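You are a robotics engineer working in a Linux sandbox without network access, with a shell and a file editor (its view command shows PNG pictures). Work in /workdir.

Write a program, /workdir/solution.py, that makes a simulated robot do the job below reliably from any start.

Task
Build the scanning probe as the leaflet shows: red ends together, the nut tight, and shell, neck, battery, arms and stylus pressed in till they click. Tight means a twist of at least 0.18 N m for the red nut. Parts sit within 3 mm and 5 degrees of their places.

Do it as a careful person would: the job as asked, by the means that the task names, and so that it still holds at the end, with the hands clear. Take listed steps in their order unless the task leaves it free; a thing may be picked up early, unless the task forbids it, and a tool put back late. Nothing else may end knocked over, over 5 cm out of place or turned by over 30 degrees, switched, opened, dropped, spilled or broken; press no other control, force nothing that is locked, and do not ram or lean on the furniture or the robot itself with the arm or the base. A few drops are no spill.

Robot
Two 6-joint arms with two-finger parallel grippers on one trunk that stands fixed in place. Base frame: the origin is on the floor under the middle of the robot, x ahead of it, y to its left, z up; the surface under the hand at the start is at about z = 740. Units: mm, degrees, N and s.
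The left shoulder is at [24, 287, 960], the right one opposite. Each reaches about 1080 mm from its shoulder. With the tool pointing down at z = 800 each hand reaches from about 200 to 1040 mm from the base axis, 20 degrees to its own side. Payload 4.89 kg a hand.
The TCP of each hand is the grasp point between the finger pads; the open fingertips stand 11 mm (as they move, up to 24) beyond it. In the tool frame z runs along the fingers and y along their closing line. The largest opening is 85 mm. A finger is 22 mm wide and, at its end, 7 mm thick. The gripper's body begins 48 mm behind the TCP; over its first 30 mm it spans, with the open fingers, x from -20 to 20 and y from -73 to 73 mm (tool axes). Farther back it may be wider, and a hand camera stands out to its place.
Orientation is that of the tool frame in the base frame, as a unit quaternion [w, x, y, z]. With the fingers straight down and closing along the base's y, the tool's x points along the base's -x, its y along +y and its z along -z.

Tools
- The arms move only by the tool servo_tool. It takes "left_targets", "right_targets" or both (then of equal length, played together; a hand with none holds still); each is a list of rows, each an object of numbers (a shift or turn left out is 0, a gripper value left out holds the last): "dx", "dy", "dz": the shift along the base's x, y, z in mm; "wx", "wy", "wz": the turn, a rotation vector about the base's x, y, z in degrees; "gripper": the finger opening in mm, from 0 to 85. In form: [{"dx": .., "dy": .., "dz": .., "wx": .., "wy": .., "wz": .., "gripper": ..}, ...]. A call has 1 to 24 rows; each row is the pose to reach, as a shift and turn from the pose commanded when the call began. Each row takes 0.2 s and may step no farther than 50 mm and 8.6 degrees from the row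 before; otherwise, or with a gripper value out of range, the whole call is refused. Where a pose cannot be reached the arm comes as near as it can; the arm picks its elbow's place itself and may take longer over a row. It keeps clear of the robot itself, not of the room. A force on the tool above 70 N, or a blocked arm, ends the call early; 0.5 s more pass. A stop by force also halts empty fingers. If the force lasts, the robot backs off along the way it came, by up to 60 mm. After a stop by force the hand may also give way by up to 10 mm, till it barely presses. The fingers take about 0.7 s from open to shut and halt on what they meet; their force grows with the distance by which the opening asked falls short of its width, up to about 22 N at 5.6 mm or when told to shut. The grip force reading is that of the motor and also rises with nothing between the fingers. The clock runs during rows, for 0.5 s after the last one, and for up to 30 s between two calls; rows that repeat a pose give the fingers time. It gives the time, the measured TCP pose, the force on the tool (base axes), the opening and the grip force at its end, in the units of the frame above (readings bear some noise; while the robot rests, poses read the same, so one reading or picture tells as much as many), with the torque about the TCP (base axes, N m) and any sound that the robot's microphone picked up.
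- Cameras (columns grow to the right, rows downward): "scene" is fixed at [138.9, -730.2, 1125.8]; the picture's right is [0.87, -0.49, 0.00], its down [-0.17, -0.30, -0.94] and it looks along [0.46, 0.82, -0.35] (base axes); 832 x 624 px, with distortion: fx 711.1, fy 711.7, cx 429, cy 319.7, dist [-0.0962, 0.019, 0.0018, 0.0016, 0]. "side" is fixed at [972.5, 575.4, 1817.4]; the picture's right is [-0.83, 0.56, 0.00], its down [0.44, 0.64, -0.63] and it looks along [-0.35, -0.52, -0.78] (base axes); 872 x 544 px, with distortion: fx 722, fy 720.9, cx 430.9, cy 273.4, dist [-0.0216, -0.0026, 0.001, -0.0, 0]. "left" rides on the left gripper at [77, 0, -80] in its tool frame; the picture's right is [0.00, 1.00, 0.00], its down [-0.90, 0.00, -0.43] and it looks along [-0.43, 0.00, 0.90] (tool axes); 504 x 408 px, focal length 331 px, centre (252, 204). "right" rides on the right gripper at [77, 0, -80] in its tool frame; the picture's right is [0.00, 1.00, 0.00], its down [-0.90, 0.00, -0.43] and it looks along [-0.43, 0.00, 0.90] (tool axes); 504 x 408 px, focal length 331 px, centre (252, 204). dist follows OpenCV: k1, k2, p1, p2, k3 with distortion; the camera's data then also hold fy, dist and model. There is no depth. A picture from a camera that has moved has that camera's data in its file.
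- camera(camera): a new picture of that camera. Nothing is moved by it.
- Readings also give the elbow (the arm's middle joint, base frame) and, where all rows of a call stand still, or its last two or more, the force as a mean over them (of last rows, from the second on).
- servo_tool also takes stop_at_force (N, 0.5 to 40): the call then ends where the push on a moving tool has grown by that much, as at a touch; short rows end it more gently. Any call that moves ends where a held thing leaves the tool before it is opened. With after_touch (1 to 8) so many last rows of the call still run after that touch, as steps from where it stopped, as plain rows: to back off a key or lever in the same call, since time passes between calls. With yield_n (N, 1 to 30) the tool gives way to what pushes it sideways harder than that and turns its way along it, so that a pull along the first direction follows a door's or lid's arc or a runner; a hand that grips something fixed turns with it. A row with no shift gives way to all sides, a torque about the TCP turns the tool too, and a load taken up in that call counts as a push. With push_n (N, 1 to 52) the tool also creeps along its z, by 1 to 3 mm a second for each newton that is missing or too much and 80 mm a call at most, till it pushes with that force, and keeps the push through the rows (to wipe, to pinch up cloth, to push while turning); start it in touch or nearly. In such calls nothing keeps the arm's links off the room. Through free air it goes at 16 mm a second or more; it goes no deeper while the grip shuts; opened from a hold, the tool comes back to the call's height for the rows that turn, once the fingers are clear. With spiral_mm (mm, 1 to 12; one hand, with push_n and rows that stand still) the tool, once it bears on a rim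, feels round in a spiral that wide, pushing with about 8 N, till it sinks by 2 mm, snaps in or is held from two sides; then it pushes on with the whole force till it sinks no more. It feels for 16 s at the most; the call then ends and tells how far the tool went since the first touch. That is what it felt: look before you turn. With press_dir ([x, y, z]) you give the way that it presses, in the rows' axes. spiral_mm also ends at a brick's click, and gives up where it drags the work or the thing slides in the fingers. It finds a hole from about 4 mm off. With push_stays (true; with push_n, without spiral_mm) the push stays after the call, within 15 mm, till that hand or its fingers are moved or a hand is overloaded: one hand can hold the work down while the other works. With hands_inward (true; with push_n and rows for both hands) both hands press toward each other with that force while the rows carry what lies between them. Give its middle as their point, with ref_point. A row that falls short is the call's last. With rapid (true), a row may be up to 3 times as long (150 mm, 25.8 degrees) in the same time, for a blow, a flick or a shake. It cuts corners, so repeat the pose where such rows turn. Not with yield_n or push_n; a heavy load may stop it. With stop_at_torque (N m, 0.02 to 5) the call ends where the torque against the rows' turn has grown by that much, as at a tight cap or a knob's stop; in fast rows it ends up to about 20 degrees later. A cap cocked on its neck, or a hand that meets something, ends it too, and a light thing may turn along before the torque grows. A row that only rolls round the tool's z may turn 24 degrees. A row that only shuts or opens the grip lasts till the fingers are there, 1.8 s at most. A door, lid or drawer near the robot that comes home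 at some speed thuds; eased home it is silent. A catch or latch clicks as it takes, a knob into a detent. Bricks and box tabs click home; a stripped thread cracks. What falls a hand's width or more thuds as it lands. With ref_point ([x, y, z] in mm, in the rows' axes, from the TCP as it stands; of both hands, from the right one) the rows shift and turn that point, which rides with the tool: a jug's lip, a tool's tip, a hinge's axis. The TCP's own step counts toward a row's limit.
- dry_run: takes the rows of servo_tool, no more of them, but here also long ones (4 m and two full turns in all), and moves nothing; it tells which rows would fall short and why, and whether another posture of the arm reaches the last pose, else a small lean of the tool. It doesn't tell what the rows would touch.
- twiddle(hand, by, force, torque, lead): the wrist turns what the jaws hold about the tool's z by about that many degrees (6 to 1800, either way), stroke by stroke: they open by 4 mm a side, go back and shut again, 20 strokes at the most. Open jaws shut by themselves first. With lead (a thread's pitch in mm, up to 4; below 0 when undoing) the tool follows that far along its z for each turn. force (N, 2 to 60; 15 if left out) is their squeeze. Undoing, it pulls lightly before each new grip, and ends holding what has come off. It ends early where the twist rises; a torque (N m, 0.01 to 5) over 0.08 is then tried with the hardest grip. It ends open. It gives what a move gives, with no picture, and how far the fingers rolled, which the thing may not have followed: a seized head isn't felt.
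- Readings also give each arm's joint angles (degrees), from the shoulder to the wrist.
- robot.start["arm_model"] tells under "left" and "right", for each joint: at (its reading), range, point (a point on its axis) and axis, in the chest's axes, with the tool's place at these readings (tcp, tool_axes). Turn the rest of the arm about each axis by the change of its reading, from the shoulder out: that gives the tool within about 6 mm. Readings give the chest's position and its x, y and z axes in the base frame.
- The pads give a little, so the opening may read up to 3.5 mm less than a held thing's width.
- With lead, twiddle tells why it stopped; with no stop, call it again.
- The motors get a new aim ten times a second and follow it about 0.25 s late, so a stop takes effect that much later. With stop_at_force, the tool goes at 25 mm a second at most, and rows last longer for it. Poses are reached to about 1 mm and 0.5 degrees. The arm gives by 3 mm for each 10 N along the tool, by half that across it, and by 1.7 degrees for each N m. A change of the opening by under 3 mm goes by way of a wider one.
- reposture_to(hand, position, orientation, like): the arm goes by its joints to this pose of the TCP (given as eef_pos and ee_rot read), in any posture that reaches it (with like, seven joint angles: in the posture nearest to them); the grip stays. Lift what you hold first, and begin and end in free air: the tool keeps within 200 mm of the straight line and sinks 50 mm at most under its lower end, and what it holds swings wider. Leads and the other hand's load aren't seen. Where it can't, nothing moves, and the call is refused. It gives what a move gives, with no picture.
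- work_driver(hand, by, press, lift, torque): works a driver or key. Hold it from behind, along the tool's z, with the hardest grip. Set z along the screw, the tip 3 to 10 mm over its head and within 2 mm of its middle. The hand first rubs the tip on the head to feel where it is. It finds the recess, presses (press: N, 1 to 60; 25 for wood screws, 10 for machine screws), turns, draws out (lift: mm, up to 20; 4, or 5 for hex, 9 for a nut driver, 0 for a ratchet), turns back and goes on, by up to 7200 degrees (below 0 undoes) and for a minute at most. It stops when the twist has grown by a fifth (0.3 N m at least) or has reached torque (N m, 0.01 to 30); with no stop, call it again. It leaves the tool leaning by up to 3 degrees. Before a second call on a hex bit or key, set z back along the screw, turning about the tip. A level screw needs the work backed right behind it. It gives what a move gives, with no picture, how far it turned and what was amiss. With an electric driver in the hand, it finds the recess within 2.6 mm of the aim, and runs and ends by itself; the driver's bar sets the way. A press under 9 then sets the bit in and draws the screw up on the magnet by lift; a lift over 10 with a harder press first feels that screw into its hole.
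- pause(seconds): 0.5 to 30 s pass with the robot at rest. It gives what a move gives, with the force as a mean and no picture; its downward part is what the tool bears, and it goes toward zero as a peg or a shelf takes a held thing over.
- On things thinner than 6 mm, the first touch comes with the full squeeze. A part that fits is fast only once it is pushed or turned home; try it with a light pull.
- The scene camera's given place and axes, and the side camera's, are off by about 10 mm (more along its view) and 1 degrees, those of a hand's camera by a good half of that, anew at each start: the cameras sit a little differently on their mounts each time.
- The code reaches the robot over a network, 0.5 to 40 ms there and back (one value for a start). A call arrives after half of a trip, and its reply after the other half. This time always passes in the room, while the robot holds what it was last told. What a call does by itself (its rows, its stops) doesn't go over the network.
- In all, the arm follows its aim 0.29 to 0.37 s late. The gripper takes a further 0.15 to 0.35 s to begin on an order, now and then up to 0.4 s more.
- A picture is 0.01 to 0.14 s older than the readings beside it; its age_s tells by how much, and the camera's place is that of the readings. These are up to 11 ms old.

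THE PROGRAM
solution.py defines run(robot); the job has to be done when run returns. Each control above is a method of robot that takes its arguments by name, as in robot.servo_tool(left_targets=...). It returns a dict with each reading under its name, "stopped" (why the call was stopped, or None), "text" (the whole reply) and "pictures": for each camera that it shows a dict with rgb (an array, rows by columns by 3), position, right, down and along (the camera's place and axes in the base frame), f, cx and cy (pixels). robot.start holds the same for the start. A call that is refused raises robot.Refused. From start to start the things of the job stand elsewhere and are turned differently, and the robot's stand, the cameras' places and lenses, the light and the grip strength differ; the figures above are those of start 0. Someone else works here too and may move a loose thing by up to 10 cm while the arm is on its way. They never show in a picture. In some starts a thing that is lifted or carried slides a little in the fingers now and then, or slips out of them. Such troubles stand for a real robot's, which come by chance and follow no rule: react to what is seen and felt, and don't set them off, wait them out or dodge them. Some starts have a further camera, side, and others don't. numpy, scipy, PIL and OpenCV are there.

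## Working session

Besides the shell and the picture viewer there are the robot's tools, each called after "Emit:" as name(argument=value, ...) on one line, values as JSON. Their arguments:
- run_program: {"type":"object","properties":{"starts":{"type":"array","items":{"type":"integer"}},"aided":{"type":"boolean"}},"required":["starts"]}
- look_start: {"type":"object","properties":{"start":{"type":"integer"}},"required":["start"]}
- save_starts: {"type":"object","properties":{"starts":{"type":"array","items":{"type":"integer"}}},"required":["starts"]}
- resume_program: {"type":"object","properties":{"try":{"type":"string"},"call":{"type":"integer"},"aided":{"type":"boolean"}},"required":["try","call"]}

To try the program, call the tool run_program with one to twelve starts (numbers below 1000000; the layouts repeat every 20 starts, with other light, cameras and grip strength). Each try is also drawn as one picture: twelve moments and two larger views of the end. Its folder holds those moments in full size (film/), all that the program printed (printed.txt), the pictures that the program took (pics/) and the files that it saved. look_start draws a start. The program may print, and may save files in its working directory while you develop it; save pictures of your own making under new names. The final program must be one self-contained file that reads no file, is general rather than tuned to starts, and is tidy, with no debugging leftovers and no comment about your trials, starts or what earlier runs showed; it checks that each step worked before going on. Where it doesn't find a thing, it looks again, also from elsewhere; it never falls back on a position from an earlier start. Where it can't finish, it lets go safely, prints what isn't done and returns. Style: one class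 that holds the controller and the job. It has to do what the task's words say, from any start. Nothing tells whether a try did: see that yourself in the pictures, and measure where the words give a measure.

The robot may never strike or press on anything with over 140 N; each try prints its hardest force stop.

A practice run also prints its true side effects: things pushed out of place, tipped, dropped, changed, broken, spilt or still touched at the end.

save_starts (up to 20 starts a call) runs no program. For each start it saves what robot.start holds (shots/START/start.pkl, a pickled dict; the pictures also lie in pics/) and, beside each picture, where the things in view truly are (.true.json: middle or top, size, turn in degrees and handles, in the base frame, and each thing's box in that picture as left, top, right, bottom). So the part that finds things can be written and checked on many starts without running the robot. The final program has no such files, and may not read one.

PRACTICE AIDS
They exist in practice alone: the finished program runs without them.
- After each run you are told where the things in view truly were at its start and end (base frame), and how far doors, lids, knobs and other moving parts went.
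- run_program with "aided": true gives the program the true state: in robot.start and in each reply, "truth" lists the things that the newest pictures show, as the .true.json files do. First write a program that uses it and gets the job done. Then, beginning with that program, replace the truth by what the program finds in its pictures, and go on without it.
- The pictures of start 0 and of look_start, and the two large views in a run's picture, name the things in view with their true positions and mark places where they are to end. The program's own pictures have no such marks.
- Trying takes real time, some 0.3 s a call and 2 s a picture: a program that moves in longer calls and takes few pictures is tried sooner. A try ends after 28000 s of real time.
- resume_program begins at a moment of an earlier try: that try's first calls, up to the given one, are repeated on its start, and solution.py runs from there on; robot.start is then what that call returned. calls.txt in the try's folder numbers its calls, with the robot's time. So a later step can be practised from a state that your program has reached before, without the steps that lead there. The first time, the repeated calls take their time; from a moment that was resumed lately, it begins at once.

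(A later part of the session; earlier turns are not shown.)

View /tmp/m.png

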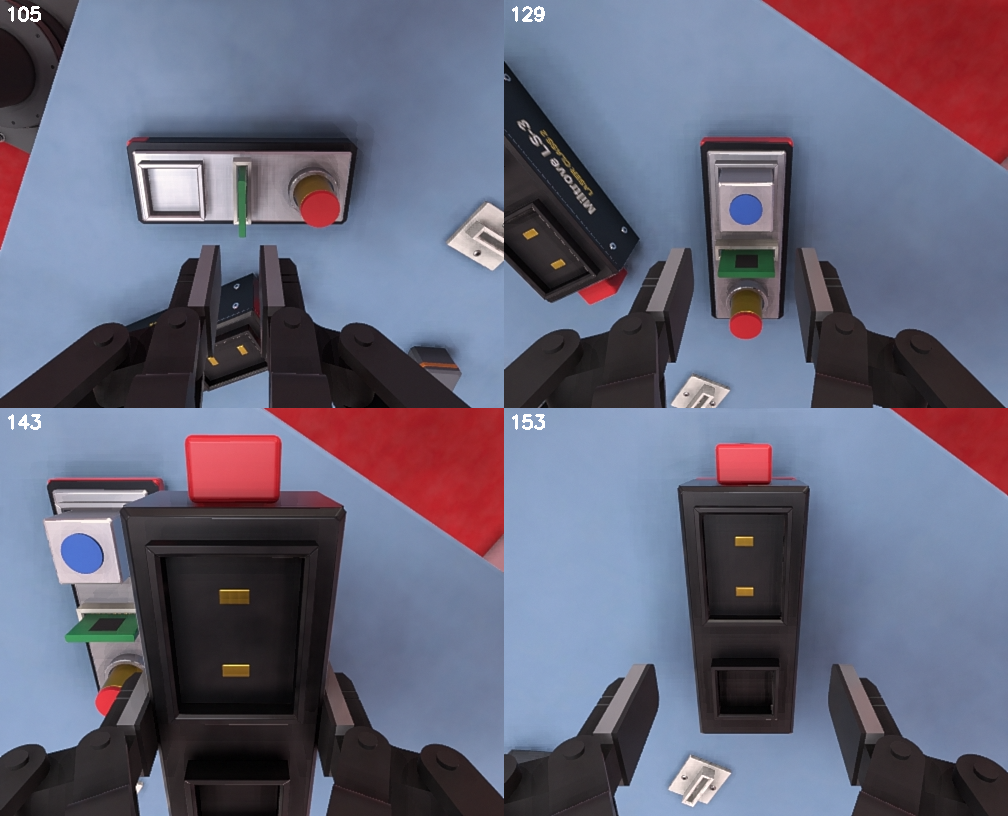

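Emit:
run_program(starts=[212,213,214,215,216,217,218,219,31041,52006,77789,904418])

```text
start 212: the program ran to its end; ended at 945 s after 436 calls; force stops 0; side effects: none; picture: runs/033_start212/film.png
truly, at the start (base frame, mm): scanner base middle [651.0, 115.0, 755.0], turned -99.0 degrees; laser module middle [516.0, 122.0, 755.0], turned -96.0 degrees; camera module middle [457.0, 412.0, 755.0], turned 64.0 degrees; circuit board middle [590.0, 352.0, 759.0], turned -90.0 degrees; target hub middle [467.0, -165.0, 751.0], turned 94.0 degrees; scanner shell middle [702.0, 337.0, 765.0], turned 99.0 degrees; scanner neck middle [794.0, 249.0, 790.0], turned 46.0 degrees; grey battery middle [387.0, 192.0, 753.0], turned 178.0 degrees; red nut middle [538.0, 210.0, 748.0], turned 62.0 degrees; probe stylus middle [584.0, -186.0, 764.0], turned -90.0 degrees; target arm middle [702.0, -5.0, 763.0], turned -90.0 degrees; target arm middle [702.0, -55.0, 763.0], turned -90.0 degrees; target arm middle [702.0, -106.0, 763.0], turned -90.0 degrees; target arm middle [702.0, -156.0, 763.0], turned -90.0 degrees; scanner leaflet middle [938.0, 194.0, 873.0], turned -93.0 degrees; module carton middle [900.0, -320.0, 770.0], turned -95.0 degrees
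truly, at the end (base frame, mm): scanner base middle [632.0, 159.0, 755.0], turned -89.0 degrees; laser module middle [630.0, 202.0, 776.0], turned -64.0 degrees; camera module middle [633.0, 117.0, 776.0], turned 2.0 degrees; circuit board middle [631.0, 159.0, 777.0], turned -88.0 degrees; target hub middle [631.0, 191.0, 874.0], turned -179.0 degrees; scanner shell middle [632.0, 151.0, 782.0], turned -89.0 degrees; scanner neck middle [631.0, 191.0, 849.0], turned 91.0 degrees; grey battery middle [632.0, 124.0, 812.0], turned -89.0 degrees; red nut middle [631.0, 191.0, 893.0], turned 33.0 degrees; probe stylus middle [634.0, 43.0, 780.0], turned 1.0 degrees; target arm middle [688.0, 192.0, 874.0], turned 91.0 degrees; target arm middle [630.0, 248.0, 874.0], turned -179.0 degrees; target arm middle [574.0, 190.0, 874.0], turned -89.0 degrees; target arm middle [632.0, 133.0, 874.0], turned 1.0 degrees
The probe is built.

start 213: the program ran to its end; ended at 1015 s after 464 calls; force stops 0; side effects: none; picture: runs/033_start213/film.png
truly, at the start (base frame, mm): scanner base middle [682.0, -49.0, 755.0], turned -93.0 degrees; laser module middle [603.0, -119.0, 755.0], turned -67.0 degrees; camera module middle [560.0, -59.0, 755.0], turned 170.0 degrees; circuit board middle [640.0, 202.0, 759.0], turned -90.0 degrees; target hub middle [658.0, -192.0, 751.0], turned -163.0 degrees; scanner shell middle [785.0, 153.0, 765.0], turned -95.0 degrees; scanner neck middle [671.0, 94.0, 790.0], turned -148.0 degrees; grey battery middle [773.0, -55.0, 753.0], turned -56.0 degrees; red nut middle [836.0, -172.0, 748.0], turned -129.0 degrees; probe stylus middle [634.0, -336.0, 764.0], turned -90.0 degrees; target arm middle [752.0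, -155.0, 763.0], turned -90.0 degrees; target arm middle [752.0, -205.0, 763.0], turned -90.0 degrees; target arm middle [752.0, -256.0, 763.0], turned -90.0 degrees; target arm middle [752.0, -306.0, 763.0], turned -90.0 degrees; module carton middle [950.0, -470.0, 770.0], turned -95.0 degrees
truly, at the end (base frame, mm): scanner base middle [493.0, 88.0, 755.0], turned -89.0 degrees; laser module middle [492.0, 131.0, 776.0], turned -71.0 degrees; camera module middle [494.0, 46.0, 776.0], turned 91.0 degrees; circuit board middle [493.0, 88.0, 777.0], turned -89.0 degrees; target hub middle [492.0, 120.0, 874.0], turned -179.0 degrees; scanner shell middle [493.0, 80.0, 782.0], turned -89.0 degrees; scanner neck middle [493.0, 120.0, 849.0], turned -89.0 degrees; grey battery middle [494.0, 53.0, 812.0], turned 91.0 degrees; red nut middle [493.0, 120.0, 893.0], turned -124.0 degrees; probe stylus middle [495.0, -28.0, 780.0], turned 1.0 degrees; target arm middle [550.0, 121.0, 874.0], turned 91.0 degrees; target arm middle [491.0, 177.0, 874.0], turned -179.0 degrees; target arm middle [435.0, 119.0, 874.0], turned -89.0 degrees; target arm middle [493.0, 62.0, 874.0], turned 1.0 degrees
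Mishap: the neck has slipped.
The probe is built.

start 214: the program ran to its end; ended at 929 s after 432 calls; force stops 0; side effects: none; picture: runs/033_start214/film.png
truly, at the start (base frame, mm): scanner base middle [724.0, -83.0, 755.0], turned 74.0 degrees; laser module middle [834.0, 122.0, 755.0], turned -4.0 degrees; camera module middle [629.0, -239.0, 755.0], turned -167.0 degrees; circuit board middle [640.0, 152.0, 759.0], turned -90.0 degrees; target hub middle [591.0, -19.0, 751.0], turned -174.0 degrees; scanner shell middle [717.0, 156.0, 765.0], turned -89.0 degrees; scanner neck middle [406.0, -199.0, 790.0], turned -122.0 degrees; grey battery middle [554.0, 225.0, 753.0], turned -100.0 degrees; red nut middle [587.0, 66.0, 748.0], turned 15.0 degrees; probe stylus middle [634.0, -386.0, 764.0], turned -90.0 degrees; target arm middle [752.0, -205.0, 763.0], turned -90.0 degrees; target arm middle [752.0, -255.0, 763.0], turned -90.0 degrees; target arm middle [752.0, -306.0, 763.0], turned -90.0 degrees; target arm middle [752.0, -356.0, 763.0], turned -90.0 degrees; module carton middle [950.0, -520.0, 770.0], turned -95.0 degrees; scanner leaflet middle [939.0, -187.0, 873.0], turned -84.0 degrees
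truly, at the end (base frame, mm): scanner base middle [471.0, 82.0, 755.0], turned -89.0 degrees; laser module middle [469.0, 125.0, 776.0], turned -35.0 degrees; camera module middle [472.0, 40.0, 776.0], turned -89.0 degrees; circuit board middle [470.0, 82.0, 777.0], turned -89.0 degrees; target hub middle [470.0, 114.0, 874.0], turned -89.0 degrees; scanner shell middle [471.0, 74.0, 782.0], turned -89.0 degrees; scanner neck middle [470.0, 114.0, 849.0], turned -179.0 degrees; grey battery middle [471.0, 47.0, 812.0], turned -89.0 degrees; red nut middle [470.0, 114.0, 893.0], turned 24.0 degrees; probe stylus middle [473.0, -34.0, 780.0], turned 1.0 degrees; target arm middle [527.0, 115.0, 874.0], turned 91.0 degrees; target arm middle [469.0, 172.0, 874.0], turned -179.0 degrees; target arm middle [412.0, 113.0, 874.0], turned -89.0 degrees; target arm middle [471.0, 57.0, 874.0], turned 1.0 degrees
The probe is built.

start 215: the program ran to its end; ended at 922 s after 425 calls; force stops 0; side effects: none; picture: runs/033_start215/film.png
truly, at the start (base frame, mm): scanner base middle [515.0, 206.0, 755.0], turned -51.0 degrees; laser module middle [699.0, 78.0, 755.0], turned -80.0 degrees; camera module middle [731.0, 202.0, 755.0], turned 16.0 degrees; circuit board middle [590.0, 302.0, 759.0], turned -90.0 degrees; target hub middle [394.0, -208.0, 751.0], turned 100.0 degrees; scanner shell middle [705.0, 360.0, 765.0], turned 85.0 degrees; scanner neck middle [638.0, 12.0, 790.0], turned -148.0 degrees; grey battery middle [560.0, 13.0, 753.0], turned -75.0 degrees; red nut middle [646.0, 146.0, 748.0], turned -20.0 degrees; probe stylus middle [584.0, -236.0, 764.0], turned -90.0 degrees; target arm middle [702.0, -55.0,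 763.0], turned -90.0 degrees; target arm middle [702.0, -105.0, 763.0], turned -90.0 degrees; target arm middle [702.0, -156.0, 763.0], turned -90.0 degrees; target arm middle [702.0, -206.0, 763.0], turned -90.0 degrees; battery carton middle [880.0, 480.0, 770.0], turned -84.0 degrees
truly, at the end (base frame, mm): scanner base middle [450.0, 151.0, 755.0], turned -89.0 degrees; laser module middle [449.0, 194.0, 776.0], turned 16.0 degrees; camera module middle [451.0, 109.0, 776.0], turned -89.0 degrees; circuit board middle [450.0, 151.0, 777.0], turned -89.0 degrees; target hub middle [450.0, 183.0, 874.0], turned -179.0 degrees; scanner shell middle [450.0, 143.0, 782.0], turned -90.0 degrees; scanner neck middle [450.0, 183.0, 849.0], turned -90.0 degrees; grey battery middle [451.0, 116.0, 812.0], turned 90.0 degrees; red nut middle [450.0, 183.0, 893.0], turned -9.0 degrees; probe stylus middle [451.0, 35.0, 780.0], turned 0.0 degrees; target arm middle [508.0, 184.0, 874.0], turned 91.0 degrees; target arm middle [450.0, 241.0, 874.0], turned -179.0 degrees; target arm middle [393.0, 183.0, 874.0], turned -89.0 degrees; target arm middle [451.0, 126.0, 874.0], turned 1.0 degrees
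The probe is built.

start 216: the program ran to its end; ended at 940 s after 428 calls; force stops 0; side effects: none; picture: runs/033_start216/film.png
truly, at the start (base frame, mm): scanner base middle [636.0, 178.0, 755.0], turned -170.0 degrees; laser module middle [768.0, 37.0, 755.0], turned 141.0 degrees; camera module middle [714.0, 20.0, 755.0], turned -22.0 degrees; circuit board middle [590.0, 302.0, 759.0], turned -90.0 degrees; target hub middle [583.0, -353.0, 751.0], turned -140.0 degrees; scanner shell middle [619.0, 411.0, 765.0], turned 3.0 degrees; scanner neck middle [536.0, -1.0, 790.0], turned -107.0 degrees; grey battery middle [685.0, 303.0, 753.0], turned 96.0 degrees; red nut middle [645.0, 17.0, 748.0], turned -101.0 degrees; probe stylus middle [584.0, -236.0, 764.0], turned -90.0 degrees; target arm middle [702.0, -55.0, 763.0], turned -90.0 degrees; target arm middle [702.0, -105.0, 763.0], turned -90.0 degrees; target arm middle [702.0, -156.0, 763.0], turned -90.0 degrees; target arm middle [702.0, -206.0, 763.0], turned -90.0 degrees; module carton middle [900.0, -370.0, 770.0], turned -95.0 degrees
truly, at the end (base frame, mm): scanner base middle [440.0, 140.0, 755.0], turned -89.0 degrees; laser module middle [438.0, 183.0, 776.0], turned 133.0 degrees; camera module middle [441.0, 99.0, 776.0], turned -89.0 degrees; circuit board middle [439.0, 140.0, 777.0], turned -89.0 degrees; target hub middle [439.0, 173.0, 874.0], turned 1.0 degrees; scanner shell middle [440.0, 132.0, 782.0], turned -89.0 degrees; scanner neck middle [439.0, 172.0, 849.0], turned -89.0 degrees; grey battery middle [440.0, 105.0, 812.0], turned -89.0 degrees; red nut middle [439.0, 172.0, 893.0], turned -129.0 degrees; probe stylus middle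 [442.0, 25.0, 780.0], turned 1.0 degrees; target arm middle [496.0, 173.0, 874.0], turned 91.0 degrees; target arm middle [438.0, 230.0, 874.0], turned -179.0 degrees; target arm middle [382.0, 172.0, 874.0], turned -89.0 degrees; target arm middle [440.0, 115.0, 874.0], turned 1.0 degrees
The probe is built.

start 217: the program ran to its end; ended at 1355 s after 605 calls; force stops 0; side effects: none; picture: runs/033_start217/film.png
truly, at the start (base frame, mm): scanner base middle [563.0, 97.0, 755.0], turned -77.0 degrees; laser module middle [626.0, 369.0, 755.0], turned 24.0 degrees; camera module middle [758.0, 209.0, 755.0], turned 119.0 degrees; circuit board middle [640.0, 302.0, 759.0], turned -90.0 degrees; target hub middle [596.0, -85.0, 751.0], turned 73.0 degrees; scanner shell middle [510.0, 287.0, 765.0], turned 108.0 degrees; scanner neck middle [695.0, 67.0, 790.0], turned -83.0 degrees; grey battery middle [804.0, 97.0, 753.0], turned 94.0 degrees; red nut middle [639.0, 72.0, 748.0], turned 97.0 degrees; probe stylus middle [634.0, -236.0, 764.0], turned -90.0 degrees; target arm middle [752.0, -55.0, 763.0], turned -90.0 degrees; target arm middle [752.0, -105.0, 763.0], turned -90.0 degrees; target arm middle [752.0, -156.0, 763.0], turned -90.0 degrees; target arm middle [752.0, -206.0, 763.0], turned -90.0 degrees; scanner leaflet middle [997.0, -33.0, 873.0], turned -96.0 degrees; module carton middle [950.0, -370.0, 770.0], turned -95.0 degrees
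truly, at the end (base frame, mm): scanner base middle [460.0, 83.0, 755.0], turned -89.0 degrees; laser module middle [458.0, 126.0, 776.0], turned -1.0 degrees; camera module middle [461.0, 41.0, 776.0], turned 1.0 degrees; circuit board middle [459.0, 83.0, 777.0], turned -89.0 degrees; target hub middle [459.0, 115.0, 874.0], turned 91.0 degrees; scanner shell middle [460.0, 75.0, 782.0], turned -89.0 degrees; scanner neck middle [459.0, 115.0, 849.0], turned -89.0 degrees; grey battery middle [460.0, 48.0, 812.0], turned -89.0 degrees; red nut middle [459.0, 115.0, 893.0], turned 62.0 degrees; probe stylus middle [461.0, -33.0, 780.0], turned 1.0 degrees; target arm middle [516.0, 116.0, 874.0], turned 91.0 degrees; target arm middle [458.0, 172.0, 874.0], turned -179.0 degrees; target arm middle [402.0, 114.0, 874.0], turned -89.0 degrees; target arm middle [460.0, 58.0, 874.0], turned 1.0 degrees
Mishap: the laser has slipped.
Mishap: the laser has slipped.
Mishap: the laser has slipped.
The probe is built.

start 218: the program ran to its end; ended at 914 s after 423 calls; force stops 0; side effects: none; picture: runs/033_start218/film.png
truly, at the start (base frame, mm): scanner base middle [595.0, -120.0, 755.0], turned 16.0 degrees; laser module middle [524.0, -215.0, 755.0], turned -11.0 degrees; camera module middle [393.0, 78.0, 755.0], turned -155.0 degrees; circuit board middle [490.0, 152.0, 759.0], turned -90.0 degrees; target hub middle [552.0, -449.0, 751.0], turned 37.0 degrees; scanner shell middle [584.0, 237.0, 765.0], turned 167.0 degrees; scanner neck middle [476.0, 47.0, 790.0], turned -65.0 degrees; grey battery middle [453.0, -32.0, 753.0], turned 109.0 degrees; red nut middle [577.0, 88.0, 748.0], turned -8.0 degrees; probe stylus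 middle [484.0, -386.0, 764.0], turned -90.0 degrees; target arm middle [602.0, -205.0, 763.0], turned -90.0 degrees; target arm middle [602.0, -255.0, 763.0], turned -90.0 degrees; target arm middle [602.0, -306.0, 763.0], turned -90.0 degrees; target arm middle [602.0, -356.0, 763.0], turned -90.0 degrees; module carton middle [800.0, -520.0, 770.0], turned -95.0 degrees; battery carton middle [780.0, 330.0, 770.0], turned -84.0 degrees
truly, at the end (base frame, mm): scanner base middle [631.0, -9.0, 755.0], turned -89.0 degrees; laser module middle [631.0, 34.0, 776.0], turned 75.0 degrees; camera module middle [632.0, -51.0, 776.0], turned 1.0 degrees; circuit board middle [631.0, -9.0, 777.0], turned -89.0 degrees; target hub middle [631.0, 23.0, 874.0], turned 90.0 degrees; scanner shell middle [631.0, -17.0, 782.0], turned -89.0 degrees; scanner neck middle [631.0, 23.0, 849.0], turned 1.0 degrees; grey battery middle [632.0, -44.0, 812.0], turned 91.0 degrees; red nut middle [631.0, 23.0, 893.0], turned 51.0 degrees; probe stylus middle [633.0, -125.0, 780.0], turned 1.0 degrees; target arm middle [689.0, 23.0, 874.0], turned 90.0 degrees; target arm middle [631.0, 80.0, 874.0], turned -180.0 degrees; target arm middle [574.0, 23.0, 874.0], turned -90.0 degrees; target arm middle [632.0, -34.0, 874.0], turned 0.0 degrees
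The probe is built.

start 219: the program ran to its end; ended at 884 s after 415 calls; force stops 0; side effects: none; picture: runs/033_start219/film.png
truly, at the start (base frame, mm): scanner base middle [535.0, 139.0, 755.0], turned -102.0 degrees; laser module middle [439.0, 63.0, 755.0], turned 102.0 degrees; camera module middle [669.0, 220.0, 755.0], turned 178.0 degrees; circuit board middle [540.0, 352.0, 759.0], turned -90.0 degrees; target hub middle [533.0, 4.0, 751.0], turned 142.0 degrees; scanner shell middle [675.0, 347.0, 765.0], turned 14.0 degrees; scanner neck middle [690.0, 104.0, 790.0], turned 114.0 degrees; grey battery middle [423.0, 344.0, 753.0], turned -104.0 degrees; red nut middle [657.0, 167.0, 748.0], turned 172.0 degrees; probe stylus middle [534.0, -186.0, 764.0], turned -90.0 degrees; target arm middle [652.0, -5.0, 763.0], turned -90.0 degrees; target arm middle [652.0, -55.0, 763.0], turned -90.0 degrees; target arm middle [652.0, -106.0, 763.0], turned -90.0 degrees; target arm middle [652.0, -156.0, 763.0], turned -90.0 degrees; module carton middle [850.0, -320.0, 770.0], turned -95.0 degrees; scanner leaflet middle [880.0, 81.0, 873.0], turned -92.0 degrees
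truly, at the end (base frame, mm): scanner base middle [508.0, 192.0, 755.0], turned -89.0 degrees; laser module middle [507.0, 235.0, 776.0], turned 130.0 degrees; camera module middle [509.0, 150.0, 776.0], turned -179.0 degrees; circuit board middle [508.0, 192.0, 777.0], turned -89.0 degrees; target hub middle [509.0, 224.0, 874.0], turned -180.0 degrees; scanner shell middle [508.0, 184.0, 782.0], turned -90.0 degrees; scanner neck middle [508.0, 224.0, 849.0], turned 90.0 degrees; grey battery middle [508.0, 157.0, 812.0], turned -90.0 degrees; red nut middle [508.0, 224.0, 893.0], turned 119.0 degrees; probe stylus middle [509.0, 76.0, 780.0], turned 0.0 degrees; target arm middle [566.0, 224.0, 874.0], turned 90.0 degrees; target arm middle [508.0, 281.0, 874.0], turned -180.0 degrees; target arm middle [451.0, 223.0, 874.0], turned -90.0 degrees; target arm middle [509.0, 166.0, 874.0], turned 0.0 degrees
The probe is built.

start 31041: the program ran to its end; ended at 1023 s after 445 calls; force stops 0; side effects: none; picture: runs/033_start31041/film.png
truly, at the start (base frame, mm): scanner base middle [597.0, 24.0, 755.0], turned 88.0 degrees; laser module middle [672.0, 101.0, 755.0], turned 78.0 degrees; camera module middle [502.0, -78.0, 755.0], turned -62.0 degrees; circuit board middle [540.0, 252.0, 759.0], turned -90.0 degrees; target hub middle [523.0, 38.0, 751.0], turned 103.0 degrees; scanner shell middle [665.0, 217.0, 765.0], turned -138.0 degrees; scanner neck middle [671.0, -32.0, 790.0], turned 169.0 degrees; grey battery middle [499.0, 187.0, 753.0], turned -123.0 degrees; red nut middle [729.0, -82.0, 748.0], turned 90.0 degrees; probe stylus middle [534.0, -286.0, 764.0], turned -90.0 degrees; target arm middle [652.0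, -105.0, 763.0], turned -90.0 degrees; target arm middle [652.0, -155.0, 763.0], turned -90.0 degrees; target arm middle [652.0, -206.0, 763.0], turned -90.0 degrees; target arm middle [652.0, -256.0, 763.0], turned -90.0 degrees
truly, at the end (base frame, mm): scanner base middle [410.0, 60.0, 755.0], turned -89.0 degrees; laser module middle [409.0, 103.0, 776.0], turned 66.0 degrees; camera module middle [412.0, 18.0, 776.0], turned 1.0 degrees; circuit board middle [410.0, 60.0, 777.0], turned -88.0 degrees; target hub middle [410.0, 92.0, 874.0], turned -89.0 degrees; scanner shell middle [411.0, 52.0, 782.0], turned -89.0 degrees; scanner neck middle [410.0, 92.0, 849.0], turned -179.0 degrees; grey battery middle [411.0, 25.0, 812.0], turned 91.0 degrees; red nut middle [410.0, 92.0, 893.0], turned -29.0 degrees; probe stylus middle [412.0, -56.0, 780.0], turned 1.0 degrees; target arm middle [468.0, 93.0, 874.0], turned 91.0 degrees; target arm middle [409.0, 149.0, 874.0], turned -179.0 degrees; target arm middle [353.0, 91.0, 874.0], turned -89.0 degrees; target arm middle [411.0, 34.0, 874.0], turned 1.0 degrees
The probe is built.

start 52006: the program ran to its end; ended at 1052 s after 484 calls; force stops 0; side effects: none; picture: runs/033_start52006/film.png
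truly, at the start (base frame, mm): scanner base middle [803.0, 263.0, 755.0], turned -3.0 degrees; laser module middle [708.0, 91.0, 755.0], turned 152.0 degrees; camera module middle [810.0, 345.0, 755.0], turned -15.0 degrees; circuit board middle [690.0, 302.0, 759.0], turned -90.0 degrees; target hub middle [676.0, -324.0, 751.0], turned -8.0 degrees; scanner shell middle [546.0, 118.0, 765.0], turned 57.0 degrees; scanner neck middle [653.0, -48.0, 790.0], turned -96.0 degrees; grey battery middle [743.0, 173.0, 753.0], turned -66.0 degrees; red nut middle [564.0, -6.0, 748.0], turned -106.0 degrees; probe stylus middle [684.0, -236.0, 764.0], turned -90.0 degrees; target arm middle [802.0, -55.0, 763.0], turned -90.0 degrees; target arm middle [802.0, -105.0, 763.0], turned -90.0 degrees; target arm middle [802.0, -156.0, 763.0], turned -90.0 degrees; target arm middle [802.0, -206.0, 763.0], turned -90.0 degrees
truly, at the end (base frame, mm): scanner base middle [510.0, 247.0, 755.0], turned -89.0 degrees; laser module middle [509.0, 290.0, 776.0], turned 51.0 degrees; camera module middle [511.0, 206.0, 776.0], turned 91.0 degrees; circuit board middle [509.0, 247.0, 777.0], turned -89.0 degrees; target hub middle [510.0, 279.0, 874.0], turned 91.0 degrees; scanner shell middle [510.0, 239.0, 782.0], turned -89.0 degrees; scanner neck middle [509.0, 279.0, 849.0], turned 1.0 degrees; grey battery middle [510.0, 212.0, 812.0], turned 91.0 degrees; red nut middle [509.0, 279.0, 893.0], turned -56.0 degrees; probe stylus middle [511.0, 131.0, 780.0], turned 1.0 degrees; target arm middle [567.0, 280.0, 874.0], turned 91.0 degrees; target arm middle [509.0, 337.0, 874.0], turned -179.0 degrees; target arm middle [452.0, 279.0, 874.0], turned -89.0 degrees; target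 arm middle [510.0, 222.0, 874.0], turned 1.0 degrees
Mishap: the laser has slipped.
The probe is built.

start 77789: the program ran to its end; ended at 980 s after 432 calls; force stops 0; side effects: none; picture: runs/033_start77789/film.png
truly, at the start (base frame, mm): scanner base middle [481.0, -55.0, 755.0], turned -5.0 degrees; laser module middle [664.0, 131.0, 755.0], turned -142.0 degrees; camera module middle [553.0, 196.0, 755.0], turned 121.0 degrees; circuit board middle [490.0, 202.0, 759.0], turned -90.0 degrees; target hub middle [432.0, -202.0, 751.0], turned -3.0 degrees; scanner shell middle [347.0, 71.0, 765.0], turned 96.0 degrees; scanner neck middle [690.0, 8.0, 790.0], turned -172.0 degrees; grey battery middle [558.0, 40.0, 753.0], turned 36.0 degrees; red nut middle [693.0, -358.0, 748.0], turned -31.0 degrees; probe stylus middle [484.0, -336.0, 764.0], turned -90.0 degrees; target arm middle [602.0, -154.0, 763.0], turned -90.0 degrees; target arm middle [602.0, -204.0, 763.0], turned -90.0 degrees; target arm middle [602.0, -256.0, 763.0], turned -90.0 degrees; target arm middle [602.0, -306.0, 763.0], turned -90.0 degrees; module carton middle [800.0, -470.0, 770.0], turned -95.0 degrees; scanner leaflet middle [849.0, -98.0, 873.0], turned -90.0 degrees
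truly, at the end (base frame, mm): scanner base middle [462.0, 59.0, 755.0], turned -89.0 degrees; laser module middle [461.0, 102.0, 776.0], turned -164.0 degrees; camera module middle [462.0, 17.0, 776.0], turned 1.0 degrees; circuit board middle [461.0, 59.0, 777.0], turned -89.0 degrees; target hub middle [462.0, 91.0, 874.0], turned 1.0 degrees; scanner shell middle [462.0, 51.0, 782.0], turned -90.0 degrees; scanner neck middle [462.0, 91.0, 849.0], turned -179.0 degrees; grey battery middle [462.0, 24.0, 812.0], turned 90.0 degrees; red nut middle [462.0, 91.0, 893.0], turned -29.0 degrees; probe stylus middle [462.0, -57.0, 780.0], turned 0.0 degrees; target arm middle [519.0, 91.0, 874.0], turned 91.0 degrees; target arm middle [461.0, 148.0, 874.0], turned -179.0 degrees; target arm middle [404.0, 90.0, 874.0], turned -89.0 degrees; target arm middle [463.0, 33.0, 874.0], turned 1.0 degrees; battery carton middle [780.0, 380.0, 770.0], turned -84.0 degrees
The probe is built.

start 904418: the program ran to its end; ended at 955 s after 433 calls; force stops 0; side effects: none; picture: runs/033_start904418/film.png
truly, at the start (base frame, mm): scanner base middle [595.0, -120.0, 755.0], turned 16.0 degrees; laser module middle [524.0, -215.0, 755.0], turned -11.0 degrees; camera module middle [393.0, 78.0, 755.0], turned -155.0 degrees; circuit board middle [490.0, 152.0, 759.0], turned -90.0 degrees; target hub middle [552.0, -449.0, 751.0], turned 37.0 degrees; scanner shell middle [584.0, 237.0, 765.0], turned 167.0 degrees; scanner neck middle [476.0, 47.0, 790.0], turned -65.0 degrees; grey battery middle [453.0, -31.0, 753.0], turned 109.0 degrees; red nut middle [577.0, 88.0, 748.0], turned -8.0 degrees; probe stylus middle [484.0, -386.0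, 764.0], turned -90.0 degrees; target arm middle [602.0, -204.0, 763.0], turned -90.0 degrees; target arm middle [602.0, -254.0, 763.0], turned -90.0 degrees; target arm middle [602.0, -306.0, 763.0], turned -90.0 degrees; target arm middle [602.0, -356.0, 763.0], turned -90.0 degrees; scanner leaflet middle [842.0, -133.0, 873.0], turned -104.0 degrees; battery carton middle [780.0, 330.0, 770.0], turned -84.0 degrees
truly, at the end (base frame, mm): scanner base middle [629.0, -10.0, 755.0], turned -89.0 degrees; laser module middle [628.0, 33.0, 776.0], turned 92.0 degrees; camera module middle [630.0, -52.0, 776.0], turned 1.0 degrees; circuit board middle [629.0, -10.0, 777.0], turned -89.0 degrees; target hub middle [628.0, 22.0, 874.0], turned -179.0 degrees; scanner shell middle [629.0, -18.0, 782.0], turned -88.0 degrees; scanner neck middle [628.0, 22.0, 849.0], turned 1.0 degrees; grey battery middle [630.0, -45.0, 812.0], turned 92.0 degrees; red nut middle [628.0, 22.0, 893.0], turned 20.0 degrees; probe stylus middle [632.0, -126.0, 780.0], turned 2.0 degrees; target arm middle [686.0, 24.0, 874.0], turned 91.0 degrees; target arm middle [627.0, 80.0, 874.0], turned -179.0 degrees; target arm middle [571.0, 21.0, 874.0], turned -89.0 degrees; target arm middle [630.0, -35.0, 874.0], turned 1.0 degrees
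The probe is built.
```

```bash
cd /workdir; md5sum solution.py dev/solution_v5.py; md5sum runs/03[23]_*/solution.py | cut -c1-32 | sort | uniq -c; cat runs/03[23]_*/printed.txt | sort | uniq -c; grep -n "open(\|truth\|pickle\|sys\.\|os\." solution.py; grep -n "#" solution.py | cut -c1-150; grep -n -B1 -A7 '"twiddle"' solution.py; grep -n "rose to the torque" solution.py
```

```text
36b2c61eb710ec31f5bdcd84e6ddb2ec  solution.py
36b2c61eb710ec31f5bdcd84e6ddb2ec  dev/solution_v5.py
     24 36b2c61eb710ec31f5bdcd84e6ddb2ec
      2 Mishap: the base has slipped.
      1 Mishap: the hub has slipped.
      4 Mishap: the laser has slipped.
      1 Mishap: the neck has slipped.
      1 Mishap: the shell has slipped.
     24 The probe is built.
21:ROUGHLY = 50  # how far a hand may fall short of a pose that needn't be exact
22:STIFFNESS = 2.5  # N for each mm that the hand is held back from its aim
24:SURE, LIKELY = 0.42, 0.25  # a search ends at the first score and fails under the second
25:STATIONS = (480, 330), (700, 330), (700, 110), (480, 110)  # whence each hand looks over its side of the table
29:WRIST = (0, 0, -242)  # in the tool frame
32:# How far a fit may shift and turn a pose, along and about x, y and z.
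261:# Offsets at which a socket is tried, the nearest first.
264:PITCH, THREAD = 1.25, 6.5  # the nut's pitch, and how far over its seat it meets the thread
350:    # ---- Readings ----
375:    # ---- Pictures ----
459:    # ---- Finding things by their colours ----
682:    # ---- Measuring things by their edges ----
808:    # ---- Room to move ----
876:    # ---- Moving ----
962:    # ---- Getting to know the table ----
1112:    # ---- Picking up and setting down ----
1333:    # ---- Keeping track of the work ----
1474:    # ---- Putting together ----
1633:    # ---- The job ----
1623-        for _ in range(5):
1624:            stopped = self.order("twiddle", hand="left", by=1800, lead=PITCH, torque=0.26)
1625-            self.aim = {hand: self.tool(hand) for hand in SIDE}
1626-            if stopped:
1627-                break
1628-        nut.pose = self.work_frame("nut") @ nut.seat
1629-        self.release_work()
1630-        if "rose to the torque" not in (stopped or "") or not self.sits("left", nut, 2):
1631-            raise RuntimeError("the nut isn't tight")
1630:        if "rose to the torque" not in (stopped or "") or not self.sits("left", nut, 2):
```

View /workdir/runs/033_start217/film.png

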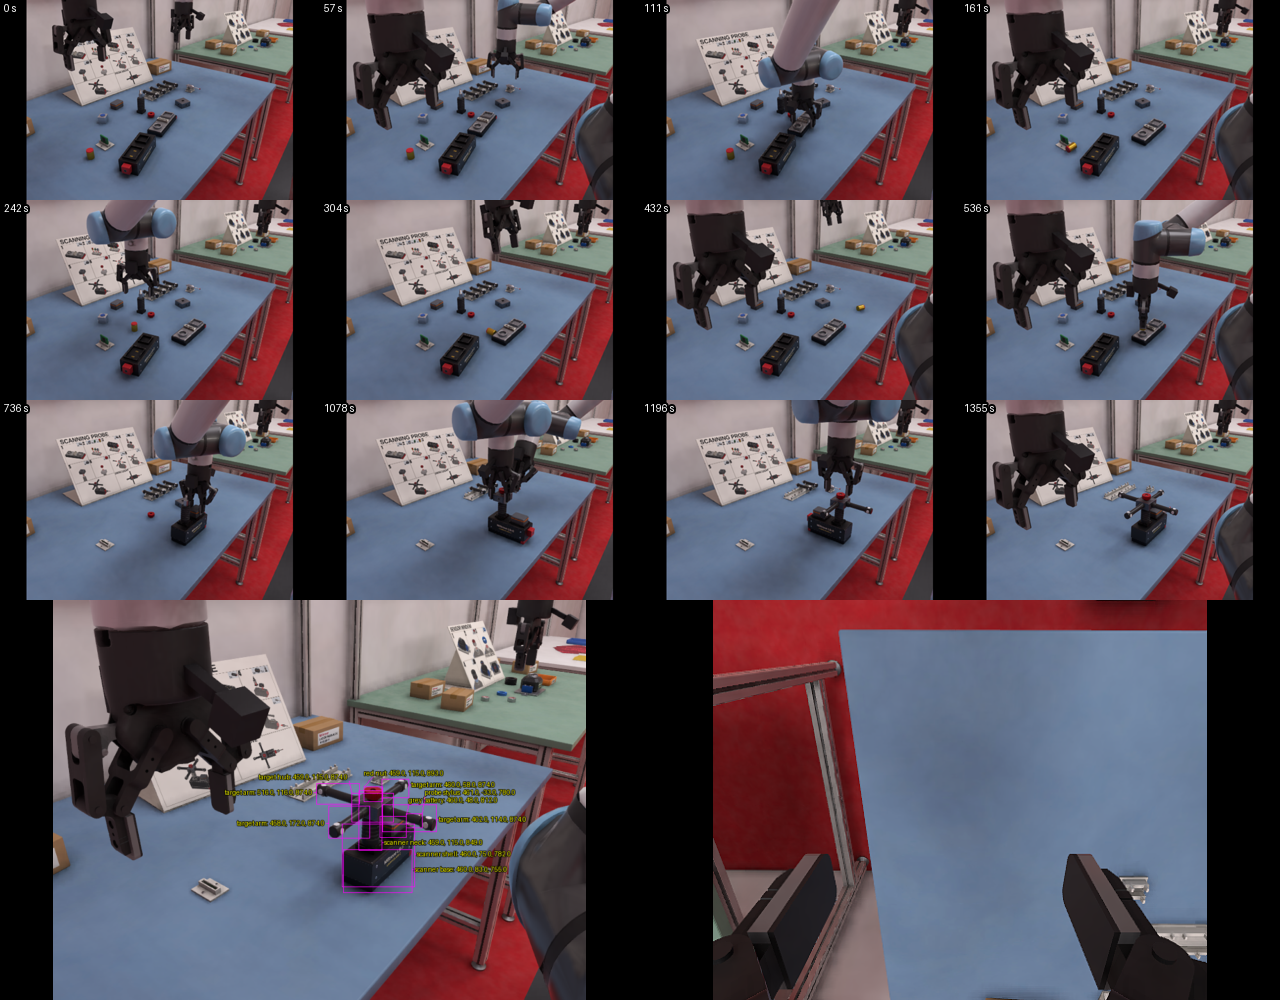

